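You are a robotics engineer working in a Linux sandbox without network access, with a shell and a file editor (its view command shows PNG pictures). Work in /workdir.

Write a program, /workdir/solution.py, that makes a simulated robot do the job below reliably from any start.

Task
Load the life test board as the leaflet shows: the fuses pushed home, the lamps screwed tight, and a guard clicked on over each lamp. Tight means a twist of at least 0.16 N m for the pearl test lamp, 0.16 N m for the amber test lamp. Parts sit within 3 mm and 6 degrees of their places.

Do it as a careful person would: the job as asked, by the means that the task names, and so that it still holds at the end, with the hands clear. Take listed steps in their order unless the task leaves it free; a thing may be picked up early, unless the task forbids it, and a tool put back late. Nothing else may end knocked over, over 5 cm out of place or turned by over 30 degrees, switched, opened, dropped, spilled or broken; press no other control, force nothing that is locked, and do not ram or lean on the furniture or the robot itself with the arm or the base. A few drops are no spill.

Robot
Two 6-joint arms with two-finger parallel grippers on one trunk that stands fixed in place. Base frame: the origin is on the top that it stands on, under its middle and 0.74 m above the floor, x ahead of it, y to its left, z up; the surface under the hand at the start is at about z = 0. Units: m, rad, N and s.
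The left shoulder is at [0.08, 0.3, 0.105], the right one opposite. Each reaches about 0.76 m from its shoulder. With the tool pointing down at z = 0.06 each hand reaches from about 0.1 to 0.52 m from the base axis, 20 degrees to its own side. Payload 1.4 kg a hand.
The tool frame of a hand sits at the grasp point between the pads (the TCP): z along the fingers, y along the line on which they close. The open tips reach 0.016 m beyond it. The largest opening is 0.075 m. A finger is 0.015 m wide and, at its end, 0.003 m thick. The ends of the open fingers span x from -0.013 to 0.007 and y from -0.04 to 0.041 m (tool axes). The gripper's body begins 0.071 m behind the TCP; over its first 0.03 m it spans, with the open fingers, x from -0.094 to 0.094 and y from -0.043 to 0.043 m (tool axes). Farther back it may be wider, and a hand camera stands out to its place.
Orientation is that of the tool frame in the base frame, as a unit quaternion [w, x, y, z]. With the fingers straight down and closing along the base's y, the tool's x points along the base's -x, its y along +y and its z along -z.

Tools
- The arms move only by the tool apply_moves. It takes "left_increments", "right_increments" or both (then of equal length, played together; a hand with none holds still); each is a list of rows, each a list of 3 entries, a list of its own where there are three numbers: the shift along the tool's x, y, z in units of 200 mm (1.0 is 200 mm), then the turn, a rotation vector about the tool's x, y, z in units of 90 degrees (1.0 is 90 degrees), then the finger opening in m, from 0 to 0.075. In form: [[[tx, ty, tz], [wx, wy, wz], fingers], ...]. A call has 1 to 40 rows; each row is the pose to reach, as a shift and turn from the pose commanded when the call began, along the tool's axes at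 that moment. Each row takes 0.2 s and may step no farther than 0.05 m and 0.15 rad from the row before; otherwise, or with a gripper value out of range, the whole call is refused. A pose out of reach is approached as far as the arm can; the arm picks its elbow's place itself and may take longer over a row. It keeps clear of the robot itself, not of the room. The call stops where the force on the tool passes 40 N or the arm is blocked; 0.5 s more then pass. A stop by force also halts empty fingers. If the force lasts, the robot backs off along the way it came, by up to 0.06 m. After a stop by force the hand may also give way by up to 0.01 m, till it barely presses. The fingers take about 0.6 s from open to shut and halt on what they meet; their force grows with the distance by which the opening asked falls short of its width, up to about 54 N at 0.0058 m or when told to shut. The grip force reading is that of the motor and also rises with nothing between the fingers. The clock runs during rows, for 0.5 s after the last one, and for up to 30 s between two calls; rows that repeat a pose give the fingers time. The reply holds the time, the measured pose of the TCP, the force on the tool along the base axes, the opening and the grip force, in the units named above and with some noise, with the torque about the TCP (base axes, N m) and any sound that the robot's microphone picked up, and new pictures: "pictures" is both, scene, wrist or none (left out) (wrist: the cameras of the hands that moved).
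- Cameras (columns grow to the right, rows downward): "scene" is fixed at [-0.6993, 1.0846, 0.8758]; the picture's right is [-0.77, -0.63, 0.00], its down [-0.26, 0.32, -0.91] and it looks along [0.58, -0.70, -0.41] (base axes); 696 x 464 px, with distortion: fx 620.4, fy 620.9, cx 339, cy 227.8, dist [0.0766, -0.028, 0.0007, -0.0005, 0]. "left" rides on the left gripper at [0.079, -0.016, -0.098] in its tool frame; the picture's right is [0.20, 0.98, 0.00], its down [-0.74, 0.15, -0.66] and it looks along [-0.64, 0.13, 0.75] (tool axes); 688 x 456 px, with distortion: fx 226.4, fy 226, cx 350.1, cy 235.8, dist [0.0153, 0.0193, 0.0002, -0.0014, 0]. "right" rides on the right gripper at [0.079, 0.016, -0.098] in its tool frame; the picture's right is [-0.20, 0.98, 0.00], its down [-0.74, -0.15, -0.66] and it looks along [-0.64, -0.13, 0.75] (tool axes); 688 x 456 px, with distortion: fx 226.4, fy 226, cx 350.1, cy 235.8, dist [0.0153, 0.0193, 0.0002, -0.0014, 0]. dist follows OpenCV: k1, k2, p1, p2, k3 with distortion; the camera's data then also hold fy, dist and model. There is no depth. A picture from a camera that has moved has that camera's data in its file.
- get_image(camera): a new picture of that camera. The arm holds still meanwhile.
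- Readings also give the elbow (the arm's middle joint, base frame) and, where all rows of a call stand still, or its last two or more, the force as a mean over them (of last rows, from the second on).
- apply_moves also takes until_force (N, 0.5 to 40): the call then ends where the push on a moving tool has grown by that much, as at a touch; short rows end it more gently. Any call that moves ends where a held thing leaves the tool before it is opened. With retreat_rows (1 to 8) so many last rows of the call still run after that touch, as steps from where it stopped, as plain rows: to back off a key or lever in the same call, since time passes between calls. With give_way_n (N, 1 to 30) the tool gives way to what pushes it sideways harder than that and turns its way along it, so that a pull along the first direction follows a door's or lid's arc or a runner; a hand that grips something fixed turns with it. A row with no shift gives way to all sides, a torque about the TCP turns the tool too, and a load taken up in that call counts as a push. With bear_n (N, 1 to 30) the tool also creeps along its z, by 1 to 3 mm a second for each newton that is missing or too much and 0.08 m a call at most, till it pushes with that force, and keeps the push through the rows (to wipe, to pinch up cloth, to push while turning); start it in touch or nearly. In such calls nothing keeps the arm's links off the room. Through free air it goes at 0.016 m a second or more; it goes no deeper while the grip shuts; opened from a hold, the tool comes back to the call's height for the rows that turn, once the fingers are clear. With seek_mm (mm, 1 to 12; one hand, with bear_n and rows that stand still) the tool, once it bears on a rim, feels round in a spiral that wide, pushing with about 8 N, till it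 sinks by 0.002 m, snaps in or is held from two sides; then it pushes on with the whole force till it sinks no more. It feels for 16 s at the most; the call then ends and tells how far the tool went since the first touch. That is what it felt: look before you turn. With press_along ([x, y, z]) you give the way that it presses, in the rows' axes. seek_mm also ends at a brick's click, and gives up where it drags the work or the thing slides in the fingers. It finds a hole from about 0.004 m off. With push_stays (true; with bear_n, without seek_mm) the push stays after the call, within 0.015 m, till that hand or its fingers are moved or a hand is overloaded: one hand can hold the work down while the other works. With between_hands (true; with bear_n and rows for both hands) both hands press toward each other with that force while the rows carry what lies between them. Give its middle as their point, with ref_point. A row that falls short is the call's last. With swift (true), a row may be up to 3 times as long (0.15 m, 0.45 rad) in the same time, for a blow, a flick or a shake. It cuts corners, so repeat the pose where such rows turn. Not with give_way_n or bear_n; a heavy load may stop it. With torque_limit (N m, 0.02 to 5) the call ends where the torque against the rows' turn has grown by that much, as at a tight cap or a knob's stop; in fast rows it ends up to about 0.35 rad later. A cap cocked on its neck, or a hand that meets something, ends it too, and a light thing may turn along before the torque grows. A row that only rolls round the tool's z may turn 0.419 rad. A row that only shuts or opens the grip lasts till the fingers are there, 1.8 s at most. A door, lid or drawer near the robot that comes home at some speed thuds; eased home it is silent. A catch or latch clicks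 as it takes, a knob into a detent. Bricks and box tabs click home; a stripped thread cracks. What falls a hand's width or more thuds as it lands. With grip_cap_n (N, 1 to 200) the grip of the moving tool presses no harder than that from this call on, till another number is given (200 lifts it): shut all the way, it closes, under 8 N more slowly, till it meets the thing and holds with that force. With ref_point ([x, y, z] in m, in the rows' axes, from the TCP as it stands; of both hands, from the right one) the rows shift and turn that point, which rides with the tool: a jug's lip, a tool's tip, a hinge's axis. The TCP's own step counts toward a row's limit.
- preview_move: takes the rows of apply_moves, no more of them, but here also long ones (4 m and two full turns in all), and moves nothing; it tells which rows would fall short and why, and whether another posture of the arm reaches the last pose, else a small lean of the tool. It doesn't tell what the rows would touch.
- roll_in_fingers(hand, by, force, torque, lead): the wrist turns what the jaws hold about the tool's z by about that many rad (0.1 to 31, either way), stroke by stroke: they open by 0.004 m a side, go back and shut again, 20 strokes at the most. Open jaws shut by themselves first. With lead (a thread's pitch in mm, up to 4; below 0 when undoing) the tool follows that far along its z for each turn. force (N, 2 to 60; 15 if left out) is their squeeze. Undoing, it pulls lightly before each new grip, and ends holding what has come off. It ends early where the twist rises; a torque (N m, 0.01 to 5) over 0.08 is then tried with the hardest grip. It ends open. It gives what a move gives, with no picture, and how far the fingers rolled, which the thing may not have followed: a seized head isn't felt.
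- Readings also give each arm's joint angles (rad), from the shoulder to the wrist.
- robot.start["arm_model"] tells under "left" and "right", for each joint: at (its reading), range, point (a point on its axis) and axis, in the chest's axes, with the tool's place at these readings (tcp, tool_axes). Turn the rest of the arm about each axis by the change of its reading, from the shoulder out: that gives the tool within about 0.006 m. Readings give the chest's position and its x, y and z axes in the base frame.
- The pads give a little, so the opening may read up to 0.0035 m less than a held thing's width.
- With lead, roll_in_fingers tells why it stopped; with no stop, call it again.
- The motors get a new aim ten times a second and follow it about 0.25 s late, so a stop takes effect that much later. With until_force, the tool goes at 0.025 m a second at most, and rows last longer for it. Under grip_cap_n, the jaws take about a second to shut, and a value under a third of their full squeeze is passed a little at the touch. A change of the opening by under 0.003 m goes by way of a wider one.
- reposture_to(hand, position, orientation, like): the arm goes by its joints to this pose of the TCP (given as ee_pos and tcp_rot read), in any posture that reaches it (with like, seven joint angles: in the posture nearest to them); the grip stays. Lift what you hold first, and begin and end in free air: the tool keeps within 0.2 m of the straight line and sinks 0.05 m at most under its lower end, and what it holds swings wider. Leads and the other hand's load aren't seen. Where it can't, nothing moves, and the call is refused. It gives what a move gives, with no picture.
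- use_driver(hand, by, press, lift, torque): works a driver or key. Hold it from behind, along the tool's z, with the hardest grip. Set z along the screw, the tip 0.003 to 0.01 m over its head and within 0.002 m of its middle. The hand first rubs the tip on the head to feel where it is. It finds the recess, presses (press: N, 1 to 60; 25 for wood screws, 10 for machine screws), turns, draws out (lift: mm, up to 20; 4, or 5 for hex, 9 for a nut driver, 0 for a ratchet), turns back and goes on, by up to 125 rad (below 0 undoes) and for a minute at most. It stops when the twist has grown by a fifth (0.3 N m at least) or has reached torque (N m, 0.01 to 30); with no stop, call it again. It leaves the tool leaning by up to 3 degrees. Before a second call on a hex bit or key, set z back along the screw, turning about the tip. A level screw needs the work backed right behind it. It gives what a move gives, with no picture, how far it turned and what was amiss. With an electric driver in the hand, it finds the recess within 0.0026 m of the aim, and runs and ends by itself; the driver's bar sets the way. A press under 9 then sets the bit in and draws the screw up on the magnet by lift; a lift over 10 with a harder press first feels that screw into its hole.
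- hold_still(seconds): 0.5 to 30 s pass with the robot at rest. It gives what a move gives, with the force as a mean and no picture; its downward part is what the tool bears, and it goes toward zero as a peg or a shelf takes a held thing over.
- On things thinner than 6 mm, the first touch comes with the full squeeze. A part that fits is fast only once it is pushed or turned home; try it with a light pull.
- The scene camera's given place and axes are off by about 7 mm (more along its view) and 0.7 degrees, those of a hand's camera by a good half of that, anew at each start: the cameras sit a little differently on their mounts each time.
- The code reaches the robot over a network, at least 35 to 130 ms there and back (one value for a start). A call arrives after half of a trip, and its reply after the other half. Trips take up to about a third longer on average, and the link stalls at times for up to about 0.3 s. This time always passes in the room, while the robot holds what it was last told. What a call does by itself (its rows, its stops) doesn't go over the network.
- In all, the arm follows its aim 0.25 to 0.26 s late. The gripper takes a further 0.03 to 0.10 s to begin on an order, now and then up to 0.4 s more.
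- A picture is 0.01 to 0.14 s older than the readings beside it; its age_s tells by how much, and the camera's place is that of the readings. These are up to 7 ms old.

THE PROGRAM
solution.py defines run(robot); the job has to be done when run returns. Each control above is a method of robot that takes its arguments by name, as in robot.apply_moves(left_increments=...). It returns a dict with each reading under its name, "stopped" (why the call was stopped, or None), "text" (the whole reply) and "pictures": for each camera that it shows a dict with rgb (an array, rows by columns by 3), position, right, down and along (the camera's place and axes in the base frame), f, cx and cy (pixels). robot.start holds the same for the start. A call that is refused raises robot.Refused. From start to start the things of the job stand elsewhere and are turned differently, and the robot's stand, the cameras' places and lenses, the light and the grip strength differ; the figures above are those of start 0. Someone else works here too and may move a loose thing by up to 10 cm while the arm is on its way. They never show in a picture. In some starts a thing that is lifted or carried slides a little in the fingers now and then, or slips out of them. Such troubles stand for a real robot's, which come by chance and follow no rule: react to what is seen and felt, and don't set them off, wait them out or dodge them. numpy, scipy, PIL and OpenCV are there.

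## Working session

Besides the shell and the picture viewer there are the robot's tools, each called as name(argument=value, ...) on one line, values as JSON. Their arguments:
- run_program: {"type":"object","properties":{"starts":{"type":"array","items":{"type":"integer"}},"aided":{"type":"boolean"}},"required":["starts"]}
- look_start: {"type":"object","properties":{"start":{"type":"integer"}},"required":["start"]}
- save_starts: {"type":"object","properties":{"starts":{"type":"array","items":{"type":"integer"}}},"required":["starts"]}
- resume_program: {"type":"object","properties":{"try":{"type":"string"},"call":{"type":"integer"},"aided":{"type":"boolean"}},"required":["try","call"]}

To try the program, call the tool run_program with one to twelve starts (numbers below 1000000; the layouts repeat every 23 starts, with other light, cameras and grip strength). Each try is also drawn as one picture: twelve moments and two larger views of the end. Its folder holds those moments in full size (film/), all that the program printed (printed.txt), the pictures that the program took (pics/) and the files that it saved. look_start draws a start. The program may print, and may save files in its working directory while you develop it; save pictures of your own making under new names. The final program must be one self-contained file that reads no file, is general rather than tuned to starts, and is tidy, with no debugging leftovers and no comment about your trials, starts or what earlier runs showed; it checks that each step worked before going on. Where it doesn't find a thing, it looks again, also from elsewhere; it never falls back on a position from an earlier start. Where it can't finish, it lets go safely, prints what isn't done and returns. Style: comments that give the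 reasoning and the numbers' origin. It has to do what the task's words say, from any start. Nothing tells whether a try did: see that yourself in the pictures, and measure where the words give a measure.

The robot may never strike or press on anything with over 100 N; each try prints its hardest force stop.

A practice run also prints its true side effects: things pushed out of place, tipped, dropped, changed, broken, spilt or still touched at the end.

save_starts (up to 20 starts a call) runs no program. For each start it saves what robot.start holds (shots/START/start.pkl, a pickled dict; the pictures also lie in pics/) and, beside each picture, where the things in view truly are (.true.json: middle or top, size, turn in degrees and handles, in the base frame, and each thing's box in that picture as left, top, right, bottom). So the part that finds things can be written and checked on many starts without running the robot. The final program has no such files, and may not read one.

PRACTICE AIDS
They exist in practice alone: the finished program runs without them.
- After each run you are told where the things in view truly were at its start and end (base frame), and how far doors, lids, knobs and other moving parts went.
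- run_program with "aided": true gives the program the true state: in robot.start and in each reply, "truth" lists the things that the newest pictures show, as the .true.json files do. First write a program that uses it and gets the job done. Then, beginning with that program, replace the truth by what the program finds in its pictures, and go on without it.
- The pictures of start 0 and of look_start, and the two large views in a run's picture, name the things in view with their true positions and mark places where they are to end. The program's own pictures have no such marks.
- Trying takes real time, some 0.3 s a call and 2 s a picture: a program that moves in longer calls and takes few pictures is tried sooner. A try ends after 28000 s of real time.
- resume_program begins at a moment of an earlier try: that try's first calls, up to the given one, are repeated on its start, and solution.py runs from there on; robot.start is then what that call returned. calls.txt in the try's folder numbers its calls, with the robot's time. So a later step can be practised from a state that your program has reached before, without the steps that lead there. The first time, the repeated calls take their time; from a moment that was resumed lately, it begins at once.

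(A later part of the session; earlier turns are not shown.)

```bash
cd /workdir; cat src/e_arm.py src/f_plan.py
```

```text
# ---------------------------------------------------------------- the arms

JOINTS = [0, 1, 3, 4, 5, 6]          # the third of the seven readings is no joint
WIDE_OPEN = 0.075

# The hand cameras as built, in the tool frame, and how far (in their own axes) they may sit off.
MOUNT = {"left": pose(rot([-0.6012, -0.4864, 1.3032]), [0.0785, -0.0162, -0.0983]),
         "right": pose(rot([-0.5165, -0.6306, 1.6895]), [0.0785, 0.0162, -0.0983])}
MOUNT_SPREAD = np.array([0.0025, 0.0025, 0.0045, 0.0045, 0.0045, 0.0045])

# Outlines of the right hand's fingers as its camera sees them, measured in pictures at several
# openings; the left hand is its mirror image. Each is: the finger's side, the way out along y,
# and corners in mm in the tool frame, y counted from the pad.
FINGER_OUTLINES = (
    (-1, -1, [[6.4, -2.8, 12.3], [6.5, -7.0, -12.1], [6.6, -15.3, -32.1], [6.4, -22.5, -49.0],
              [1.8, -27.5, -65.0]]),
    (1, 1, [[6.1, 3.5, 13.6], [6.4, 7.9, -12.2], [6.5, 19.4, -39.8], [6.3, 25.6, -54.3],
            [6.2, 25.6, -60.2]]),
    (-1, 1, [[5.0, 0.0, 15.4], [-4.4, 0.3, 15.2], [-17.8, 0.2, 0.9], [-47.7, -1.7, -32.9]]),
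    (1, -1, [[5.0, 0.7, 16.0], [-4.6, 0.5, 15.6], [-17.3, 0.5, 1.1], [-58.8, 3.3, -44.8]]))
FINGER_TIPS = {-1: [6.0, -1.0, 15.3], 1: [6.4, 1.3, 14.5]}
# A finger as a convex body (mm, y outward from the pad): a wedge that flares away from the camera.
FINGER_BODY = np.array([[6.5, 0, 16], [6.5, 3, 16], [-5, 0, 16], [-5, 3, 16], [-18, 0, 1], [6.5, 26, -54],
                        [6.5, 26, -71], [6.5, 0, -71], [-82, 0, -71], [-82, 15, -71]]) / 1000

# Friction lets each joint come to rest about this far behind its aim (rad, from small test steps).
SLACK = np.array([0.010, 0.015, 0.015, 0.012, 0.010, 0.015])
# The joints' stiffness in N m / rad, from how far they give when the tool presses.
STIFFNESS = np.array([80.0, 80.0, 80.0, 10.0, 10.0, 10.0])


def finger_edges(hand, opening):
    edges = []
    for side, out, corners in FINGER_OUTLINES:
        # A pad's far edge shows only while the camera looks onto that pad.
        if out != side and (opening < 0.01 or opening / 2 - side * MOUNT["right"][1, 3] < 0.008):
            continue
        corners = np.array(corners) / 1000 + [0, side * opening / 2, 0]
        edges += [line_edge(a, b, [0, out, 0], DARK, 5, 0.15) for a, b in zip(corners, corners[1:])]
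    for side, tip in FINGER_TIPS.items():
        place = np.array(tip) / 1000 + [0, side * opening / 2, 0]
        edges.append(np.tile(np.r_[place, 0, 1, 0, 0.7, 0, 0.7, DARK], (3, 1)))
    edges = np.vstack(edges)
    if hand == "left":
        edges[:, [1, 4, 7]] *= -1
    return edges


class Chain:
    """Kinematics of one arm, sized by the robot's own model of it. All of it takes stacks.

    The joint angles used here are: the azimuth of the arm's plane, three bends in that plane (the
    first from the vertical), the swing of the tool out of the plane, and its roll.
    """

    def __init__(self, start, hand):
        model = start["arm_model"][hand]
        chest = pose(nearest_rotation(np.array(start["chest axes"]).T), start["chest position"])
        points = apply(chest, np.array(model["point"])[JOINTS])
        axes = unit(np.array(model["axis"])[JOINTS]) @ chest[:3, :3].T
        tool = chest @ pose(nearest_rotation(np.array(model["tool_axes"]).T), model["tcp"])
        wrist = points[5] + axes[5] * ((points[4] - points[5]) @ axes[5])   # where the last two axes meet
        self.foot = points[0] * [1, 1, 0]
        self.shoulder = np.array([norm((points[1] - points[0])[:2]), points[1, 2]])
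        self.lengths = norm(np.diff([points[1], points[2], points[3], wrist], axis=0))
        self.wrist = apply(inv(tool), wrist)
        q = self.solve(tool)
        signs = np.sign((self.rates(q)[3:].T * axes).sum(1))
        travel = (np.array(model["range"]).T - model["at"])[:, JOINTS]
        self.low, self.high = np.sort(q + signs * travel, axis=0)
        self.low[2] = max(self.low[2], 0.4)    # a nearly straight elbow steers badly

    def corners(self, q):
        """Shoulder, elbow, the forearm's end and the wrist."""
        bends = np.cumsum(q[..., 1:4], -1)
        links = self.lengths[:, None] * np.stack([np.sin(bends), np.cos(bends)], -1)
        flat = self.shoulder + np.cumsum(np.insert(links, 0, 0, -2), -2)
        out, up = flat[..., 0], flat[..., 1]
        return self.foot + np.stack([out * np.cos(q[..., :1]), out * np.sin(q[..., :1]), up], -1)

    def forward(self, q):
        T = turn("z", q[..., 0]) @ turn("y", q[..., 1:4].sum(-1)) @ turn("x", q[..., 4]) @ turn("z", q[..., 5])
        T[..., :3, 3] = self.corners(q)[..., 3, :] - T[..., :3, :3] @ self.wrist
        return T

    def solve(self, T):
        """Joint angles for a pose, whatever their ranges; beyond reach the elbow comes out straight."""
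        x, y, z = np.moveaxis(apply(T, self.wrist) - self.foot, -1, 0)
        azimuth = np.arctan2(y, x)
        T = turn("z", -azimuth) @ T
        pitch = np.arctan2(T[..., 0, 2], T[..., 2, 2]) % (2 * np.pi)
        T = turn("y", -pitch) @ T
        upper, fore, last = self.lengths
        out = np.hypot(x, y) - last * np.sin(pitch) - self.shoulder[0]
        up = z - last * np.cos(pitch) - self.shoulder[1]
        elbow = np.arccos(np.clip((out ** 2 + up ** 2 - upper ** 2 - fore ** 2) / (2 * upper * fore), -1, 1))
        shoulder = np.arctan2(out, up) - np.arctan2(fore * np.sin(elbow), upper + fore * np.cos(elbow))
        return np.stack([azimuth, shoulder, elbow, pitch - shoulder - elbow,
                         np.arctan2(-T[..., 1, 2], T[..., 2, 2]), np.arctan2(-T[..., 0, 1], T[..., 0, 0])], -1)

    def rates(self, q, point=(0, 0, 0)):
        """How a point of the tool shifts, and the tool turns, with each joint."""
        T, plane = self.forward(q), turn("z", q[0]) @ turn("y", q[1:4].sum())
        points = np.vstack([self.foot, self.corners(q)[[0, 1, 2, 3, 3]]])
        axes = np.array([UP] + [plane[:3, 1]] * 3 + [plane[:3, 0], T[:3, 2]])
        return np.vstack([np.cross(axes, apply(T, point) - points).T, axes.T])

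    def margin(self, q):
        """How far (rad) the joints are from their ends, and the wrist from the base's axis (0.1 per cm)."""
        wrist_out = norm((self.corners(q)[..., 3, :] - self.foot)[..., :2])
        return np.minimum(np.minimum(q - self.low, self.high - q).min(-1), 10 * (wrist_out - 0.05))


class Calibration:
    """Kalman filter for where tool and camera truly are, given the motors' readings.

    The state holds, six numbers each: the joints' zero errors, their play, the error of the arm's
    base, that of the camera's mount, and a rest that holds only nearby (flex and load).
    Poses count in the frame in which the board was first seen, hence the wide spread of the base.
    """

    ZERO, PLAY, BASE, CAMERA, LOCAL = (slice(6 * i, 6 * i + 6) for i in range(5))
    LOCAL_SPREAD = np.array([0.0006] * 3 + [0.003] * 3)

    def __init__(self, chain, hand):
        self.chain, self.hand = chain, hand
        self.x = np.zeros(30)
        self.covariance = np.diag(np.r_[0.02, 0.02, 0.03, 0.04, 0.04, 0.05, [0.004] * 6,
                                        0.015, 0.015, 0.005, 0.012, 0.012, 0.05,
                                        MOUNT_SPREAD, self.LOCAL_SPREAD] ** 2)
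        self.finger_views = self.board_views = 0

    def base(self, x=None):
        return about(self.chain.foot, twist((self.x if x is None else x)[self.BASE]))

    def tool(self, q, heading=0.0, x=None):
        """heading: the way in which each joint turned last, from -1 to 1."""
        x = self.x if x is None else x
        return self.base(x) @ self.chain.forward(q + x[self.ZERO] + x[self.PLAY] * heading) @ twist(x[self.LOCAL])

    def joints(self, tool, heading=0.0):
        x = self.x
        return self.chain.solve(inv(self.base()) @ tool @ inv(twist(x[self.LOCAL]))) - x[self.ZERO] - x[self.PLAY] * heading

    def mount(self, x=None):
        return MOUNT[self.hand] @ twist((self.x if x is None else x)[self.CAMERA])

    def forget_local(self, turned):
        """The local rest fades as the joints turn on (rad)."""
        keep = np.ones(30)
        keep[self.LOCAL] = fade = np.exp(-0.05 - turned / 0.5)
        self.x = self.x * keep
        self.covariance = self.covariance * np.outer(keep, keep)
        self.covariance[self.LOCAL, self.LOCAL] += np.diag((1 - fade ** 2) * self.LOCAL_SPREAD ** 2)

    def learn(self, place, fit_with):
        """Update from a model whose pose in the camera's frame is place(state).

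        fit_with(place, spread) fits that model and gives the fit, or None if it is no good.
        """
        expected = place(self.x)
        _, H = jacobian(lambda x: difference(place(x), expected), self.x)
        fit = fit_with(lambda d: moved(expected, d), 4 * H @ self.covariance @ H.T)
        if fit is None:
            return None
        # The errors of neighbouring edge points go together, so a fit counts as 40 points at most.
        information = fit.information * min(1, 40 / fit.count)
        prior, x = np.linalg.inv(self.covariance), self.x
        for _ in range(2):
            d, H = jacobian(lambda v: difference(place(v), expected), x)
            covariance = np.linalg.inv(prior + H.T @ information @ H)
            x = x + covariance @ (H.T @ information @ (fit.x - d) - prior @ (x - self.x))
        self.x, self.covariance = x, (covariance + covariance.T) / 2
        return fit


class Mishap(Exception):
    """A step did not work out; the job tidies up and tries again."""


class Arm:
    """Moves one hand to true poses and takes its pictures."""

    def __init__(self, robot, hand, readings):
        self.robot, self.hand, self.readings = robot, hand, readings
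        self.side = 1 if hand == "left" else -1
        self.chain = Chain(readings, hand)
        self.calibration = Calibration(self.chain, hand)
        self.q = self.read_joints()
        self.aim, self.aim_known = self.q, False      # what the motors are told
        self.heading = np.zeros(6)
        self.lag = np.array([-SLACK, SLACK])   # aim less reading, after turning down and up
        self.fingers = self.opening      # the opening asked for
        self.held = self.hold = None     # the part in the hand, and its pose in the tool frame
        self.clicks = 0                  # how often something was heard to snap in

    # -- readings

    def read_joints(self):
        """Joint angles from the tool's reading, which is finer than their own."""
        w, x, y, z = self.readings[self.hand + "_tcp_rot"]
        return self.chain.solve(pose(Rotation.from_quat([x, y, z, w]).as_matrix(), self.readings[self.hand + "_ee_pos"]))

    @property
    def opening(self):
        return self.readings[self.hand + "_grip_width"]

    @property
    def force(self):
        return np.array(self.readings[self.hand + "_ft_force"], float)

    @property
    def torque(self):
        return np.array(self.readings[self.hand + "_torque"], float)

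    @property
    def tool(self):
        return self.calibration.tool(self.q, self.heading)

    @property
    def foot(self):
        return apply(self.calibration.base(), self.chain.foot)

    def call(self, control, **arguments):
        reply = getattr(self.robot, control)(**arguments)
        self.readings.update(reply)
        self.clicks += any(word in str(reply.get("heard")) for word in ("snap", "click"))
        q = self.read_joints()
        self.heading = np.clip(self.heading + (q - self.q) / 0.006, -1, 1)
        self.calibration.forget_local(np.abs(q - self.q).max())
        self.q = q
        return reply

    def picture(self):
        picture = Picture(self.robot.get_image(camera=self.hand)["pictures"][self.hand])
        picture.q, picture.heading, picture.opening = self.q, self.heading, self.opening
        self.orient(picture)
        return picture

    def orient(self, picture):
        """Give one of this arm's pictures its pose and gripper mask by the newest calibration."""
        mount = self.calibration.mount()
        picture.pose = self.calibration.tool(picture.q, picture.heading) @ mount
        picture.hidden[:] = 0
        for side in (1, -1):
            finger = (FINGER_BODY + [0, picture.opening / 2, 0]) * [1, side, 1]
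            picture.cover(picture.hidden, apply(inv(mount), finger))
        body = [[x, y, z] for x in (-0.09, 0.008) for y in (-0.07, 0.07) for z in (-0.062, -0.11)]
        picture.cover(picture.hidden, apply(inv(mount), body))
        # Unless they are nearly shut, the camera looks in between the fingers and they hide nothing there.
        picture.hidden_between = picture.hidden * (picture.opening < 0.025)

    # -- reach

    def joints(self, tools):
        return self.calibration.joints(tools, self.heading)

    def joints_leaning(self, tools, anchor=(0, 0, 0), most=24 * DEG):
        """Joint angles for poses, each leant outward about a point of the tool as little as will do.

        High up or far out, the wrist cannot bend enough to hold the fingers straight down.
        """
        centres = shift(*np.moveaxis(apply(tools, anchor), -1, 0))
        x, y, _ = np.moveaxis(apply(tools, self.chain.wrist) - self.foot, -1, 0)
        pivots = centres @ turn("z", np.arctan2(y, x))
        leans = turn("y", -np.arange(0, most + 1e-6, 1.5 * DEG))
        q = self.joints(pivots[..., None, :, :] @ leans @ (np.linalg.inv(pivots) @ tools)[..., None, :, :])
        least = np.minimum(self.chain.margin(q), 0.03).argmax(-1)
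        return np.take_along_axis(q, least[..., None, None], -2)[..., 0, :]

    # -- moves

    def relax(self):
        """Set the aim to where the arm is. Rows count from the aim, which no reading tells."""
        self.aim = np.clip(self.q, self.chain.low + 0.01, self.chain.high - 0.01)
        T = self.chain.forward(self.aim)
        x, y, z, w = Rotation.from_matrix(T[:3, :3]).as_quat().tolist()
        try:
            self.call("reposture_to", hand=self.hand, position=T[:3, 3].tolist(), orientation=[w, x, y, z],
                      like=self.readings[self.hand + "_joint angles"])
            self.aim_known = True
        except self.robot.Refused:
            note("   RELAX REFUSED", _tb.format_exc()[-300:])  #D
            self.aim_known = False

    def send(self, aims, fingers=None, **options):
        """Play joint aims as rows; gives the last reply."""
        if fingers is not None:
            self.fingers = float(np.clip(fingers, 0, WIDE_OPEN))
        aims = np.clip(aims, self.chain.low + 0.002, self.chain.high - 0.002)
        for first in range(0, len(aims), 40):
            steps = inv(self.chain.forward(self.aim)) @ self.chain.forward(aims[first:first + 40])
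            rows = [[(T[:3, 3] / 0.2).tolist(), (rotvec(T) / (np.pi / 2)).tolist(), self.fingers] for T in steps]
            reply = self.call("apply_moves", **{self.hand + "_increments": rows}, **options)
            self.aim = aims[first:first + 40][-1]
            if reply["stopped"]:
                self.relax()
                if not {"torque_limit", "seek_mm"} & set(options):
                    raise Mishap(f"the {self.hand} arm was stopped: {reply['stopped']}")
                break
        return reply

    def divide(self, a, b, pace):
        """Steps from joint angles a to b of at most pace (m), and within a row's limit of 0.15 rad."""
        speed = np.array([self.chain.rates(q) @ (b - a) for q in np.linspace(a, b, 5)])
        count = max(1, int(np.ceil(max(norm(speed[:, :3]).max() / pace, norm(speed[:, 3:]).max() / 0.14))))
        return list(np.linspace(a, b, count + 1)[1:])

    def follow(self, path, pace=0.04, pause=0, free=True, **options):
        """Run through joint angles, leading each joint by its lag, with pause rows at each.

        free: the move ends touching nothing, so that it shows how far the joints lag.
        """
        aims, q, lead = [self.aim], self.q, np.clip(self.aim - self.q, *self.lag)
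        run = np.zeros(6)      # how far each joint has turned since it last reversed
        for goal in path:
            run = np.where((goal - q) * run < 0, 0, run) + goal - q
            lead = np.clip(lead + 10 * (goal - q), *self.lag)
            aims += self.divide(aims[-1], goal + lead, pace) + [goal + lead] * pause
            q = goal
        reply = self.send(aims[1:] + aims[-1:] * 2, **options)
        if free and self.aim_known:
            seen = np.clip(self.aim - self.q - self.lag, -0.01, 0.01)
            self.lag += 0.3 * seen * np.array([run < -0.03, run > 0.03])
        return reply

    def line_to(self, goal, step=0.01):
        """Joint angles along a straight line of the tool."""
        start = self.tool
        d = difference(goal, start)
        count = int(max(norm(d[:3]) / step, norm(d[3:]) / 0.12)) + 1
        path = self.joints(np.array([moved(start, d * (i + 1) / count) for i in range(count)]))
        if self.chain.margin(path).min() < -0.03:
            raise Mishap("a pose is out of reach")
        return path

    def move(self, goal, pace=0.01, **options):
        return self.follow(self.line_to(goal, pace), pace=1.5 * pace, **options)

    def settle(self, goal, point=(0, 0, 0), tolerance=0.0007, tries=5):
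        """Nudge the joints till a point of the tool is where it would be at the goal.

        A joint that has to reverse ends less surely than one that goes on, and one that stays
        put adds no error at all. So the set of joints with the least expected error is moved.
        """
        weight = np.array([1, 1, 0.4, 0.025, 0.025, 0.02])    # a degree counts as 0.4 mm, and height little
        sets = [np.array([i >> j & 1 for j in range(6)], bool) for i in range(1, 64)]
        for _ in range(tries):
            error = weight * difference(goal @ shift(*point), self.tool @ shift(*point))
            note("      settle", -error[:3] / weight[:3] * 1e3, -error[3:] / weight[3:] / DEG, (self.aim - self.q) * 1e3)  #D
            if norm(error) < tolerance:
                return
            J = weight[:, None] * self.chain.rates(self.q, point)
            lead, best = self.aim - self.q, None
            for used in sets:
                step = np.zeros(6)
                step[used] = np.linalg.lstsq(J[:, used], error, rcond=None)[0]
                step = used * (np.clip(self.q + step, self.chain.low + SLACK, self.chain.high - SLACK) - self.q)
                doubt = used * (np.where(step * self.heading > 0, 0.0015, 0.003) + 0.15 * np.abs(step))
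                cost = ((error - J @ step) ** 2).sum() + ((J * doubt) ** 2).sum()
                if best is None or cost < best[0]:
                    best = cost, used, step
            _, used, step = best
            # After a short step a joint lags less than after a long run. The others are eased off.
            middle = self.lag.mean(0)
            ahead = 0.8 * (np.where(step > 0, self.lag[1], self.lag[0]) - middle)
            aims = self.divide(self.aim, self.q + middle + np.where(used, step + ahead, 0.6 * (lead - middle)), 0.02)
            self.send(aims + aims[-1:] * 3)

    def press(self, force, point):
        """Press straight down through a point of the tool with about that force (N), then ease off."""
        give = self.chain.rates(self.q, point)[:3].T @ (-force * UP) / STIFFNESS
        there, back = self.divide(self.aim, self.aim + give, 0.006), self.divide(self.aim + give, self.aim, 0.015)
        return self.send(there + there[-1:] * 3 + back)

    def grip(self, opening, **options):
        """The joints are eased off meanwhile, so that they don't drag on what the fingers meet."""
        aims = self.divide(self.aim, self.q + self.lag.mean(0), 0.02)
        return self.send(aims + aims[-1:] * 2, opening, **options)


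# ---------------------------------------------------------------- keeping clear

# The gripper as balls (x, y, z, radius in mm, tool frame), a finger's y counted from its pad.
# Body and camera are drawn some 5 mm too large, for what is known less well away from the fingers.
FINGER_BALLS = np.array([[4, 2, 14, 2], [-3, 2, 14, 2], [-10, 2, 7, 2], [4, 3, 0, 3], [-6, 3, 0, 3], [-16, 2, 0, 2],
                         [3, 4, -14, 4], [-12, 4, -14, 4], [-27, 3, -14, 3], [0, 7, -30, 8], [-20, 7, -30, 8],
                         [-38, 5, -30, 7], [-5, 13, -52, 15], [-30, 12, -52, 15], [-52, 10, -54, 13],
                         [-10, 12, -80, 18], [-44, 12, -80, 18], [-72, 10, -80, 16]]) / 1000
BODY_BALLS = np.array([[x, y, -90, 25] for x in (-8, -44, -76) for y in (-24, 24)]
                      + [[-44, 0, -130, 40], [-44, 0, -175, 42], [85, 0, -108, 32], [40, 0, -125, 22]]) / 1000
FAR_ENOUGH = 0.025     # more clearance than this is not looked for
LEAST_MARGIN = 0.025   # rad that a joint keeps from its end, to be led past its friction


def gripper_balls(opening):
    finger = FINGER_BALLS + [0, opening / 2, 0, 0]
    return np.vstack([finger, finger * [1, -1, 1, 1], BODY_BALLS])


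def rod(a, b, radius):
    z = unit(b - a)
    x = unit(np.cross([0.01, 1, 0.02], z))
    return solid(pose(np.c_[x, np.cross(z, x), z], a), 0, norm(b - a), radius=radius)


class Space:
    """What one arm has to keep clear of, and ways through it."""

    def __init__(self, arm, solids):
        self.arm, self.solids = arm, solids

    def distance(self, points, radii):
        """From balls to the nearest solid, up to FAR_ENOUGH."""
        distance = np.full(len(points), FAR_ENOUGH)
        low, reach = points[:, 2] - radii, radii + FAR_ENOUGH
        for T, half, radius in self.solids:
            size = np.abs(T[:3, :3]) @ half + radius
            near = np.flatnonzero(low < T[2, 3] + size[2] + FAR_ENOUGH)
            near = near[np.abs(points[near, 1] - T[1, 3]) < size[1] + reach[near]]
            beyond = np.maximum(np.abs((points[near] - T[:3, 3]) @ T[:3, :3]) - half, 0)
            distance[near] = np.minimum(distance[near], norm(beyond) - radius - radii[near])
        return distance

    def clearance(self, q, balls):
        """The least distance from balls that ride with the tool to the solids, bench and upper arm."""
        points, radii = apply(self.arm.calibration.tool(q), balls[:, :3]), balls[:, 3]
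        flat = self.distance(points.reshape(-1, 3), np.broadcast_to(radii, points.shape[:-1]).ravel())
        corners = apply(self.arm.calibration.base(), self.arm.chain.corners(q))
        shoulder, upper = corners[..., :1, :], corners[..., 1:2, :] - corners[..., :1, :]
        along = np.clip(((points - shoulder) * upper).sum(-1) / (upper ** 2).sum(-1), 0, 1)
        own = norm(points - shoulder - along[..., None] * upper) - 0.035
        return np.minimum(flat.reshape(points.shape[:-1]), np.minimum(points[..., 2], own) - radii).min(-1)

    def cost(self, q, balls):
        """How awkward each of a stack of short paths is; infinite where it cannot be run."""
        margin = self.arm.chain.margin(q).min(-1)
        cost = np.full(margin.shape, np.inf)
        able = margin > LEAST_MARGIN
        if able.any():
            clearance = self.clearance(q[able], balls).min(-1)
            tight = (np.maximum(0.012 - clearance, 0) / 0.005) ** 2 + np.maximum(0.1 - margin[able], 0) / 0.1
            cost[able] = np.where(clearance > 0.002, tight, np.inf)
        return cost

    def way_out(self, tools, length=0.055):
        """Joint angles that draw the open hand back from grasps, along its fingers."""
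        return self.arm.joints_leaning(tools[..., None, :, :] @ shift(0, 0, -np.linspace(0, length, 5)))

    def access(self, tools, opening, rise):
        """The cost of each grasp: the open hand comes or goes, and the shut one rises or sinks."""
        lift = self.arm.joints(shift(0, 0, np.linspace(0, rise + 0.003, 3)) @ tools[..., None, :, :])
        cost = self.cost(lift, gripper_balls(opening - 0.012))
        able = np.isfinite(cost)
        if able.any():
            cost[able] += self.cost(self.way_out(tools[able]), gripper_balls(opening))
        # A near hand is stiffer and surer, and so is a wrist near the middle of its range.
        far = norm((tools[..., :3, 3] - self.arm.foot)[..., :2])
        return cost + (far / 0.35) ** 2 + 0.3 * lift[..., 0, 5] ** 2 + lift[..., 0, 4] ** 2

    def waypoints(self, q, anchor):
        """Postures above and beside one, each with the lowest point of the load at some height."""
        tool = self.arm.calibration.tool(q)
        low = apply(tool, anchor)
        radial = (low - self.arm.foot) * [1, 1, 0]
        out, aside = unit(radial), np.cross(UP, unit(radial))
        sideways = [0 * out, 0.04 * out, -0.04 * out, 0.05 * aside, -0.05 * aside, 0.3 * out - radial]
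        heights = [z for z in (low[2] + 0.025, low[2] + 0.06, 0.12, 0.145, 0.175) if low[2] < z < 0.2] or [low[2]]
        tools = np.array([shift(x, y, z - low[2]) @ tool for x, y, _ in sideways for z in heights])
        q = self.arm.joints_leaning(tools, anchor, 45 * DEG)
        return q[self.arm.chain.margin(q) > LEAST_MARGIN]

    def route(self, start, goal, balls):
        """Postures that lead from start to goal in straight joint moves, or None.

        A leg costs its length, and more the closer it passes things. Only the legs of the route
        that looks cheapest are examined, till that route is known throughout.
        """
        ahead = balls[(balls[:, 2] + balls[:, 3]).argmax(), :3] * [1, 0, 1]
        nodes = np.vstack([start, goal, self.waypoints(start, ahead), self.waypoints(goal, ahead)])
        lengths = norm((nodes[:, None] - nodes) * [0.35, 0.3, 0.3, 0.2, 0.2, 0.1])    # about m
        costs, known = 10 * lengths + 0.7, np.zeros(lengths.shape, bool)
        least = min(0.005, self.clearance(nodes[:2], balls).min() - 0.001)
        legs = [(0, 1)]
        while legs:
            runs = [np.linspace(nodes[i], nodes[j], int(lengths[i, j] / 0.012) + 2) for i, j in legs]
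            q, cuts = np.vstack(runs), np.cumsum([len(run) for run in runs])[:-1]
            gaps = np.where(self.arm.chain.margin(q) > -0.05, self.clearance(q, balls), -1)
            for (i, j), gap in zip(legs, np.split(gaps, cuts)):
                closeness = (((FAR_ENOUGH - gap) / 0.012) ** 2).mean() * lengths[i, j] / 0.012
                costs[i, j] = costs[j, i] = costs[i, j] + closeness if gap.min() > least else np.inf
                known[i, j] = known[j, i] = True
            total, before = dijkstra(costs, indices=0, return_predecessors=True)
            if np.isinf(total[1]):
                return None
            path = [1]
            while path[0] != 0:
                path.insert(0, before[path[0]])
            legs = [(i, j) for i, j in zip(path, path[1:]) if not known[i, j]]
            if legs and not known[0, 2]:
                legs = [(i, j) for i in (0, 1) for j in range(2, len(nodes))]
        return nodes[path[1:]]
```

```bash
cd /workdir; cat src/g_bench.py
```

```text
# ---------------------------------------------------------------- what is known of the bench

# Looks round the bench: azimuth from the arm's foot, distance, and roll (degrees, towards the arm's
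# own side). The first five cover all that is within reach, around the gripper's blind sector.
FIRST_LOOKS = ((50, 0.17, -100), (30, 0.2, 25), (20, 0.17, 0), (-50, 0.17, 25), (-60, 0.26, 25))
MORE_LOOKS = ((60, 0.17, 50), (50, 0.17, -50), (0, 0.26, 0), (-60, 0.26, -75), (-60, 0.17, 100))
PARKING = (75, 0.2, 0)


class Bench:
    """Finds board and parts, and keeps both arms calibrated against the board."""

    def __init__(self, robot):
        readings = dict(robot.start)
        self.arms = [Arm(robot, hand, readings) for hand in HANDS]
        self.board = None
        self.parts = []
        self.homes = {}       # the middle of each kind's parts as they were laid out
        self.racks = []       # solids of the fuse strip and the lamp block
        self.bare_mat = []    # places with room for a guard

    def seat(self, kind, station):
        return self.board @ shift(kind.SEAT[0], STATION_Y[station], kind.SEAT[1])

    def part_at(self, kind, station):
        return next((part for part in self.parts if isinstance(part, kind) and part.station == station), None)

    def is_done(self, kind, station):
        part = self.part_at(kind, station)
        return part is not None and part.done

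    def stations_with(self, kind):
        return {part.station for part in self.parts if isinstance(part, kind)} - {None}

    def loose(self, kind):
        """The parts that are neither on the board nor in a hand."""
        held = [arm.held for arm in self.arms]
        return [part for part in self.parts if isinstance(part, kind) and part.station is None and part not in held]

    def is_complete(self, kind):
        return sum(isinstance(part, kind) for part in self.parts) == len(kind.COLOURS)

    def space(self, arm, without=None):
        """The room of one arm while the other is parked."""
        # The arms' own feet, and the camera pole with its foot between them.
        solids = [solid(shift(*each.foot), 0, 0.105, radius=0.045) for each in self.arms]
        pole = (self.arms[0].foot + self.arms[1].foot) / 2 - [arm.chain.foot[0], 0, 0]
        solids += [solid(shift(*pole), 0, 0.03, radius=0.055), solid(shift(*pole), 0, 0.6, radius=0.035)]
        other = self.arms[arm is self.arms[0]]
        corners = apply(other.calibration.base(), other.chain.corners(self.lookout(other, *PARKING)))
        solids += [rod(a, b, 0.07) for a, b in zip(corners, corners[1:])]
        if self.board is not None:
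            solids.append(solid(self.board, 0, BOARD_TOP, *BOARD_HALF))
            for y in STATION_Y:
                solids.append(solid(self.board @ shift(BASE_X, y, 0), 0, BASE_TOP, BASE_HALF, BASE_HALF))
                solids.append(solid(self.board @ shift(HOLDER_X, y, 0), 0, HOLDER_TOP, 0.018, 0.018))
        for part in self.parts:
            if part is not without and part is not arm.held:
                solids += part.solids()
        return Space(arm, solids + self.racks)

    # -- calibration

    def learn_mount(self, arm, picture):
        """The fingers are in every picture; they tell where the camera sits on the hand."""
        calibration = arm.calibration

        def fit_with(place, spread):
            starts = np.zeros((1, 6)) if calibration.finger_views else 0.004 * np.vstack([np.eye(3, 6), -np.eye(3, 6)])
            fit = max((Fit(picture, lambda eye: finger_edges(arm.hand, picture.opening), place, spread,
                           (4, 3, 2) if calibration.finger_views else (12, 8, 5, 3, 2), start, 0 * picture.hidden)
                       for start in starts), key=lambda f: f.score)
            note("   fingers", arm.hand, fit.count, round(fit.share, 2), fit.x[:3] * 1e3)  #D
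            return fit if fit.share > 0.6 else None

        if calibration.learn(lambda x: inv(calibration.mount(x)), fit_with):
            calibration.finger_views += 1

    def learn_pose(self, arm, picture, found=None):
        """Calibrate the arm against the board; found is a fit of it from a search of the picture."""
        calibration = arm.calibration
        arm.orient(picture)
        covered, hidden = [self.stations_with(kind) for kind in KINDS], picture.hidden.copy()
        for part in self.parts:
            if part is arm.held:
                part.cover(picture, hidden, arm.tool @ arm.hold)
            elif part.station is not None:
                part.cover(picture, hidden, part.pose)

        def fit_with(place, spread):
            sure = calibration.board_views >= 6
            start = difference(found.pose, place(np.zeros(6))) if found else None
            fit = Fit(picture, lambda eye: board_edges(eye, *covered), place, spread,
                      (5, 4, 3, 2) if sure or found else (10, 8, 5, 3, 2), start, hidden)
            self.last = fit.count, round(fit.share, 2)  #D
            return fit if fit.count >= 30 and fit.share > (0.5 if sure else 0.6) else None

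        before = calibration.tool(picture.q, picture.heading)  #D
        if calibration.learn(lambda x: inv(calibration.tool(picture.q, picture.heading, x) @ calibration.mount(x))
                             @ self.board, fit_with):
            calibration.board_views += 1
        arm.orient(picture)
        d = difference(calibration.tool(picture.q, picture.heading), before)  #D
        note("   board", arm.hand, self.last, d[:3] * 1e3, d[3:] / DEG)  #D

    def look(self, arm):
        picture = arm.picture()
        self.learn_pose(arm, picture)
        keep("look", dict(hand=arm.hand, pose=picture.pose, tool=arm.tool, opening=arm.opening, board=self.board, held=arm.held and (arm.held.name, arm.held.colour, arm.hold), parts=[(p.name, p.colour, p.pose, p.station) for p in self.parts]))  #D
        return picture

    def calibrate(self, arm, pictures):
        """Begin with the picture that shows most of the board; that one also fixes the frame."""
        for picture in pictures[:max(0, 4 - arm.calibration.finger_views)]:
            self.learn_mount(arm, picture)
        first = None
        if not arm.calibration.board_views:
            fits = []
            for picture in pictures:
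                arm.orient(picture)
                fit = find_board(picture)
                if fit and fit.share > 0.7 and fit.count > 100:
                    fits.append((fit, picture))
            if not fits:
                return
            fit, first = max(fits, key=lambda pair: pair[0].score)
            if self.board is None:
                # Level the board about the camera, whose place is better known than its lean.
                seen = first.pose @ fit.pose
                level = turn("z", yaw_of(seen))
                x, y, _ = first.pose[:3, 3] - apply(level, inv(fit.pose)[:3, 3])
                self.board = shift(x, y, 0) @ level
            self.learn_pose(arm, first, fit)
        for picture in sorted(pictures, key=lambda p: norm(p.pose[:3, 3] - self.board[:3, 3])):
            if picture is not first:
                self.learn_pose(arm, picture)

    # -- the loose parts

    def is_on_board(self, point):
        return (np.abs(apply(inv(self.board), point)[:2]) < BOARD_HALF).all()

    def take_stock(self, pictures, kind):
        """Bring the loose parts of a kind up to date: someone may have moved them."""
        seen = [part for picture in pictures for part in find_parts(picture, kind)
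                if not self.is_on_board(part.grip_point)]
        if seen and kind not in self.homes:
            places, evidence = np.array([part.grip_point for part in seen]), np.array([part.evidence for part in seen])
            together = max((evidence * (norm(places - place) < kind.RANGE) for place in places), key=sum)
            self.homes[kind] = together @ places / together.sum()
        known, confirmed = self.loose(kind), []
        for sight in sorted(seen, key=lambda part: -part.quality):
            if norm(sight.grip_point - self.homes[kind]) > kind.RANGE:
                continue
            part = next((part for part in known + confirmed if part.colour == sight.colour
                         and norm(part.grip_point - sight.grip_point) < 0.025), sight)
            if part not in confirmed:
                confirmed.append(part)
                if sight.quality > 0.3 * part.quality:
                    part.pose, part.quality = sight.pose, sight.quality
            if part is not sight:
                part.evidence += sight.evidence
        unseen = [part for part in known if part not in confirmed
                  and not any(part.is_gone(picture) for picture in pictures)]
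        self.parts = [part for part in self.parts if part not in known]
        # There are no more parts than the board takes; the best attested ones count.
        for part in sorted(confirmed + unseen, key=lambda part: -min(part.evidence, 1 if part in confirmed else 0.4)):
            if sum(other.colour == part.colour for other in self.parts) < kind.COLOURS.count(part.colour):
                self.parts.append(part)
                if part not in known:
                    self.racks += part.rack()
        for part in self.parts:  #D
            if isinstance(part, kind) and part in confirmed and part not in known: note("   NEW", part, part.pose[:2, 3] * 1e3, round(part.evidence, 2))  #D
        for part in known:  #D
            if part not in self.parts: note("   GONE", part, part.pose[:2, 3] * 1e3, round(part.evidence, 2), part in unseen)  #D

    def locate(self, part, picture, height_spread=0.0015):
        """Measure a standing part from close by; tells whether it is there."""
        fit = part.fit(picture, part.pose, [0.005, 0.005, height_spread, 0.01, 0.01, 0.1], (10, 6, 4, 3, 2),
                       picture.hidden_between)
        note("   locate", part, fit.count, round(fit.share, 2), fit.x[:3] * 1e3, fit.x[3:] / DEG, truth(self, part, picture.pose @ fit.pose))  #D
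        shown = fit.count >= part.FEWEST_POINTS and fit.share > 0.55
        if shown:
            part.pose = part.upright(picture.pose @ fit.pose)
        return shown

    def measure_hold(self, arm, picture):
        """Measure how the part lies in the hand; tells whether it is there.

        Between the pads it can only slide along them or swing about the line on which they close.
        """
        part, camera = arm.held, inv(arm.calibration.mount())
        centre = apply(arm.hold, part.GRIP_Z * UP)

        def fit_with(spread, reaches, start=None):
            return Fit(picture, lambda eye: part.edges(eye, True), lambda x: camera @ about(centre, twist(x)) @ arm.hold,
                       spread, reaches, start, picture.hidden_between)

        fit = fit_with([0.001, 0.0005, 0.001, 0.02, 0.03, 0.015], (5, 3, 2))
        if fit.share < 0.8:
            slid = max((fit_with([0.006, 0.0007, 0.006, 0.04, 0.25, 0.03], (10, 7, 4, 3, 2), [x, 0, z, 0, swing, 0])
                        for x, z in ((0, 0), (0, 0.007), (0.006, 0.003), (-0.006, 0.003))
                        for swing in (0, 0.2, -0.2)), key=lambda f: f.score)
            note("   slid?", fit.count, round(fit.share, 2), round(fit.score, 1), "|", slid.count, round(slid.share, 2), round(slid.score, 1))  #D
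            if slid.score > fit.score + 3:
                fit = slid
        note("   hold", part, fit.count, round(fit.share, 2), fit.x[:3] * 1e3, fit.x[3:] / DEG, truth(self, part, picture.pose @ fit.pose))  #D
        shown = fit.count >= 5 and fit.share > 0.55
        if shown:
            arm.hold = inv(camera) @ fit.pose
        return shown

    def map_mat(self, pictures, cell=0.005):
        """The mat is bare where some picture shows it, for 0.05 m all round."""
        bare = 0
        for picture in pictures:
            places, rgb, seen = top_view(picture, 0, cell)
            bare = bare | (seen & is_colour(rgb, "green") & (norm(places - picture.pose[:3, 3]) < 0.55))
        bare = cv2.morphologyEx(bare.astype(np.uint8), cv2.MORPH_CLOSE, np.ones((3, 3), np.uint8))   # guards' rings
        room = cv2.distanceTransform(bare, cv2.DIST_L2, 5) * cell
        self.bare_mat = places[::6, ::6][room[::6, ::6] > 0.05]

    # -- looking round

    def lookout(self, arm, azimuth, distance, roll):
        """A posture 0.2 m up: clear above all parts, whatever the arm's error."""
        above = shift(*arm.chain.foot) @ turn("z", arm.side * azimuth * DEG) @ shift(distance, 0, 0.2)
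        q = arm.chain.solve(above @ turn("y", -12 * DEG) @ DOWN)
        return q + [0, 0, 0, 0, 0, -arm.side * roll * DEG]

    def rise(self, arm):
        """Straight up from wherever the hand is, to the height of the lookouts."""
        tool = arm.tool
        if tool[2, 3] < 0.18:
            heights = np.linspace(0, 0.2 - tool[2, 3], 4)[1:]
            arm.follow(arm.joints_leaning(shift(0, 0, heights) @ tool, most=45 * DEG))

    def park(self, arm):
        parking = self.lookout(arm, *PARKING)
        if np.abs(arm.q - parking).max() > 0.1:
            self.rise(arm)
            arm.follow([parking])

    def look_round(self, arm, looks):
        self.park(self.arms[arm is self.arms[0]])
        self.rise(arm)
        pictures = []
        for look in looks:
            arm.follow([self.lookout(arm, *look)], fingers=WIDE_OPEN)
            pictures.append(arm.picture())
        self.calibrate(arm, pictures)
        for picture in pictures:
            arm.orient(picture)
        return pictures

    def survey(self):
        """Look round with both hands, and from other places too if something is missing."""
        pictures = []
        for looks in (FIRST_LOOKS, MORE_LOOKS):
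            for arm in self.arms:
                pictures += self.look_round(arm, looks)
            if all(arm.calibration.board_views for arm in self.arms) or (looks is MORE_LOOKS and self.board is not None):
                self.map_mat(pictures)
                for kind in KINDS:
                    self.take_stock(pictures, kind)
                if all(self.is_complete(kind) for kind in KINDS):
                    return
```

```bash
cd /workdir; cat src/h_job.py; cat dev/mk.sh dev/rec.py
```

```text
# ---------------------------------------------------------------- who takes what

RELAY_COST = 8.0     # of setting a part down on the way, in the units of Space.access


class Spot:
    """Where a part stands or is to stand: its pose, the lift that frees it, the station if it is one."""

    def __init__(self, T, rise, station=None):
        self.pose, self.rise, self.station = T, rise, station


def grasp_costs(space, part, spot):
    """The part's grasps (tilts by yaws), and what each costs with the part at the spot."""
    grasps = part.grasp(part.YAWS, part.TILTS[:, None])
    openings = np.array([part.opening(grasp) for grasp in grasps[0]])
    costs = np.zeros(grasps.shape[:2]) + (part.TILTS[:, None] / 0.6) ** 2
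    for opening in set(openings):
        costs[:, openings == opening] += space.access(spot.pose @ grasps[:, openings == opening], opening, spot.rise)
    return costs


def best_leg(part, take, put):
    """The cheapest (cost, arm, grasp) between two spots, given each arm's grasp costs at both."""
    legs = []
    for arm in take:
        total = take[arm] + (put[arm].min(1, keepdims=True) if part.ROUND else put[arm])
        i, j = np.unravel_index(total.argmin(), total.shape)
        legs.append((total[i, j], arm, part.grasp(part.YAWS[j], part.TILTS[i])))
    return min(legs, key=lambda leg: leg[0])


def relay_spots(bench, kind, station):
    """Guards can wait on the mat; fuses and lamps stand only in a free place of the board."""
    if kind is not Guard:
        return [Spot(bench.seat(kind, other), kind.SEAT_RISE, other) for other in range(len(STATION_Y))
                if other != station and bench.part_at(kind, other) is None]
    middle = (bench.arms[0].foot + bench.arms[1].foot) / 2 + [0.15, 0, 0]
    places = sorted(bench.bare_mat, key=lambda place: norm((place - middle) * [1, 2, 0]))
    space = bench.space(bench.arms[0])
    return [Spot(shift(*place), kind.FREE_RISE) for place in places
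            if space.distance(place[None] + 0.01 * UP, np.array([0.03]))[0] >= FAR_ENOUGH][:12]


def plan_transfer(bench, kind, station, parts):
    """The next leg (arm, part, grasp, spot) of the cheapest way to bring one of the parts to the station.

    It counts in what the other parts will cost, so that none is left for a station out of its reach.
    """
    def costs(part, spot):
        return {arm: grasp_costs(bench.space(arm, part), part, spot) for arm in bench.arms}

    def seat(number):
        return Spot(bench.seat(kind, number), kind.SEAT_RISE, number)

    sample = kind(kind.COLOURS[station], None)
    takes, puts = [costs(part, part) for part in parts], [costs(part, seat(station)) for part in parts]
    others = [costs(sample, seat(other)) for other, colour in enumerate(kind.COLOURS)
              if colour == sample.colour and other != station and not bench.is_done(kind, other)]
    later = np.array([[min(best_leg(sample, take, put)[0], 2.5 * RELAY_COST) for put in others] for take in takes])
    extras = []
    for i, part in enumerate(parts):
        rest = np.delete(later, i, 0)
        extras.append(0.8 * rest[linear_sum_assignment(rest)].sum() + 3 * part.mishaps - RELAY_COST * part.waiting)
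    plans = []
    for part, take, put, extra in zip(parts, takes, puts, extras):
        cost, arm, grasp = best_leg(part, take, put)
        plans.append((cost + extra, cost, arm, part, grasp, seat(station)))
    if min(plans, key=lambda plan: plan[0])[1] > RELAY_COST + 6:
        for spot in relay_spots(bench, kind, station):
            between = costs(sample, spot)
            for part, take, put, extra in zip(parts, takes, puts, extras):
                cost, arm, grasp = best_leg(part, take, between)
                cost += best_leg(part, between, put)[0] + RELAY_COST
                plans.append((cost + extra, cost, arm, part, grasp, spot))
    _, cost, arm, part, grasp, spot = min(plans, key=lambda plan: plan[0])
    if np.isinf(cost):
        raise Mishap(f"no hand can bring a {part} to station {station + 1}")
    note("PLAN", station + 1, arm.hand, part, part.pose[:2, 3] * 1e3, "yaw %d tilt %d" % (round(yaw_of(grasp) / DEG), round(180 - tilt_of(grasp) / DEG)), "to", spot.station, spot.pose[:2, 3] * 1e3, "cost %.1f" % cost)  #D
    return arm, part, grasp, spot


def plan_strokes(bench, lamp):
    """The arm that can turn a lamp farthest with upright fingers, and the yaws of that stroke."""
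    yaws = np.arange(270, -271, -7.5) * DEG      # a right-hand thread goes in clockwise
    strokes = []
    for arm in bench.arms:
        low = shift(0, 0, -lamp.THREAD) @ bench.seat(Lamp, lamp.station)
        able = bench.space(arm, lamp).access(low @ lamp.grasp(yaws, 0), lamp.opening(None), lamp.THREAD) < 6
        runs = np.split(np.arange(len(yaws)), np.flatnonzero(np.diff(able)) + 1)
        strokes += [(arm, yaws[run]) for run in runs if able[run[0]] and len(run) > 3]
    if not strokes:
        raise Mishap(f"no hand can turn the lamp at station {lamp.station + 1}")
    return max(strokes, key=lambda stroke: len(stroke[1]))


#!/bin/bash
# dev build: all modules with the trace lines, an optional experiment, and the recorder
cd /workdir; cat src/[a-z]_*.py ${1:+dev/$1} dev/rec.py > solution.py; python3 -m py_compile solution.py; date

import pickle as _pk, time as _tm, traceback as _tb
_LOG=[]; _TXT=open('trace.txt','w'); _NOTES=[]
np.set_printoptions(precision=1,suppress=True,linewidth=220)
def note(*a):
    print('[%d %.0fs]'%(len(_LOG)-1,_T[0]),*a,file=_TXT,flush=True)
def keep(name,obj): _NOTES.append((len(_LOG)-1,name,obj))
_T=[0]
def truth(bench,part,T):
    tr=[t for t in _LOG[-1][2].get('truth') or [] if t['name'].endswith(part.name)]
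    if not tr: return ''
    W=shift(.3,round(bench.board[1,3]*20)/20,0)@inv(bench.board)@T
    c=apply(W,[0,0,{'fuse':.018,'lamp':.044,'guard':.057}[part.name]])
    t=min(tr,key=lambda t:norm(c-t['centre']))
    return 'TRUE %s err %s tilt %d/%.1f yaw %d/%.1f'%(t['centre'],((c-t['centre'])*1e3).round(1),t['tilt'],tilt_of(W)/DEG,t['yaw']+90,yaw_of(W)/DEG)
class _Rec:
    def __init__(s,r): s._r=r; s.start=r.start; s.Refused=r.Refused; _LOG.append(('start',{},_small(r.start)))
    def __getattr__(s,n):
        def f(**kw):
            r=getattr(s._r,n)(**kw); _LOG.append((n,kw,_small(r))); _T[0]=r.get('time_s',_T[0])
            ex={k:v for k,v in r.items() if not k.startswith(('left_','right_','chest','left joints allow','right joints allow')) and k not in('text','time_s','pictures','truth','taken') and v is not None}
            if ex: note('   <%s>'%n,ex)
            return r
        return f
def _small(r):
    r=dict(r)
    if r.get('pictures'): r['pictures']={c:{**p,'rgb':cv2.imencode('.png',np.asarray(p['rgb'],np.uint8))[1]} for c,p in r['pictures'].items()}
    return r
_run=run
def run(robot):
    try: _run(_Rec(robot))
    except Exception: note(_tb.format_exc()); print(_tb.format_exc()[-600:])
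    finally: _pk.dump((_LOG,_NOTES),open('log2.pkl','wb'))
```

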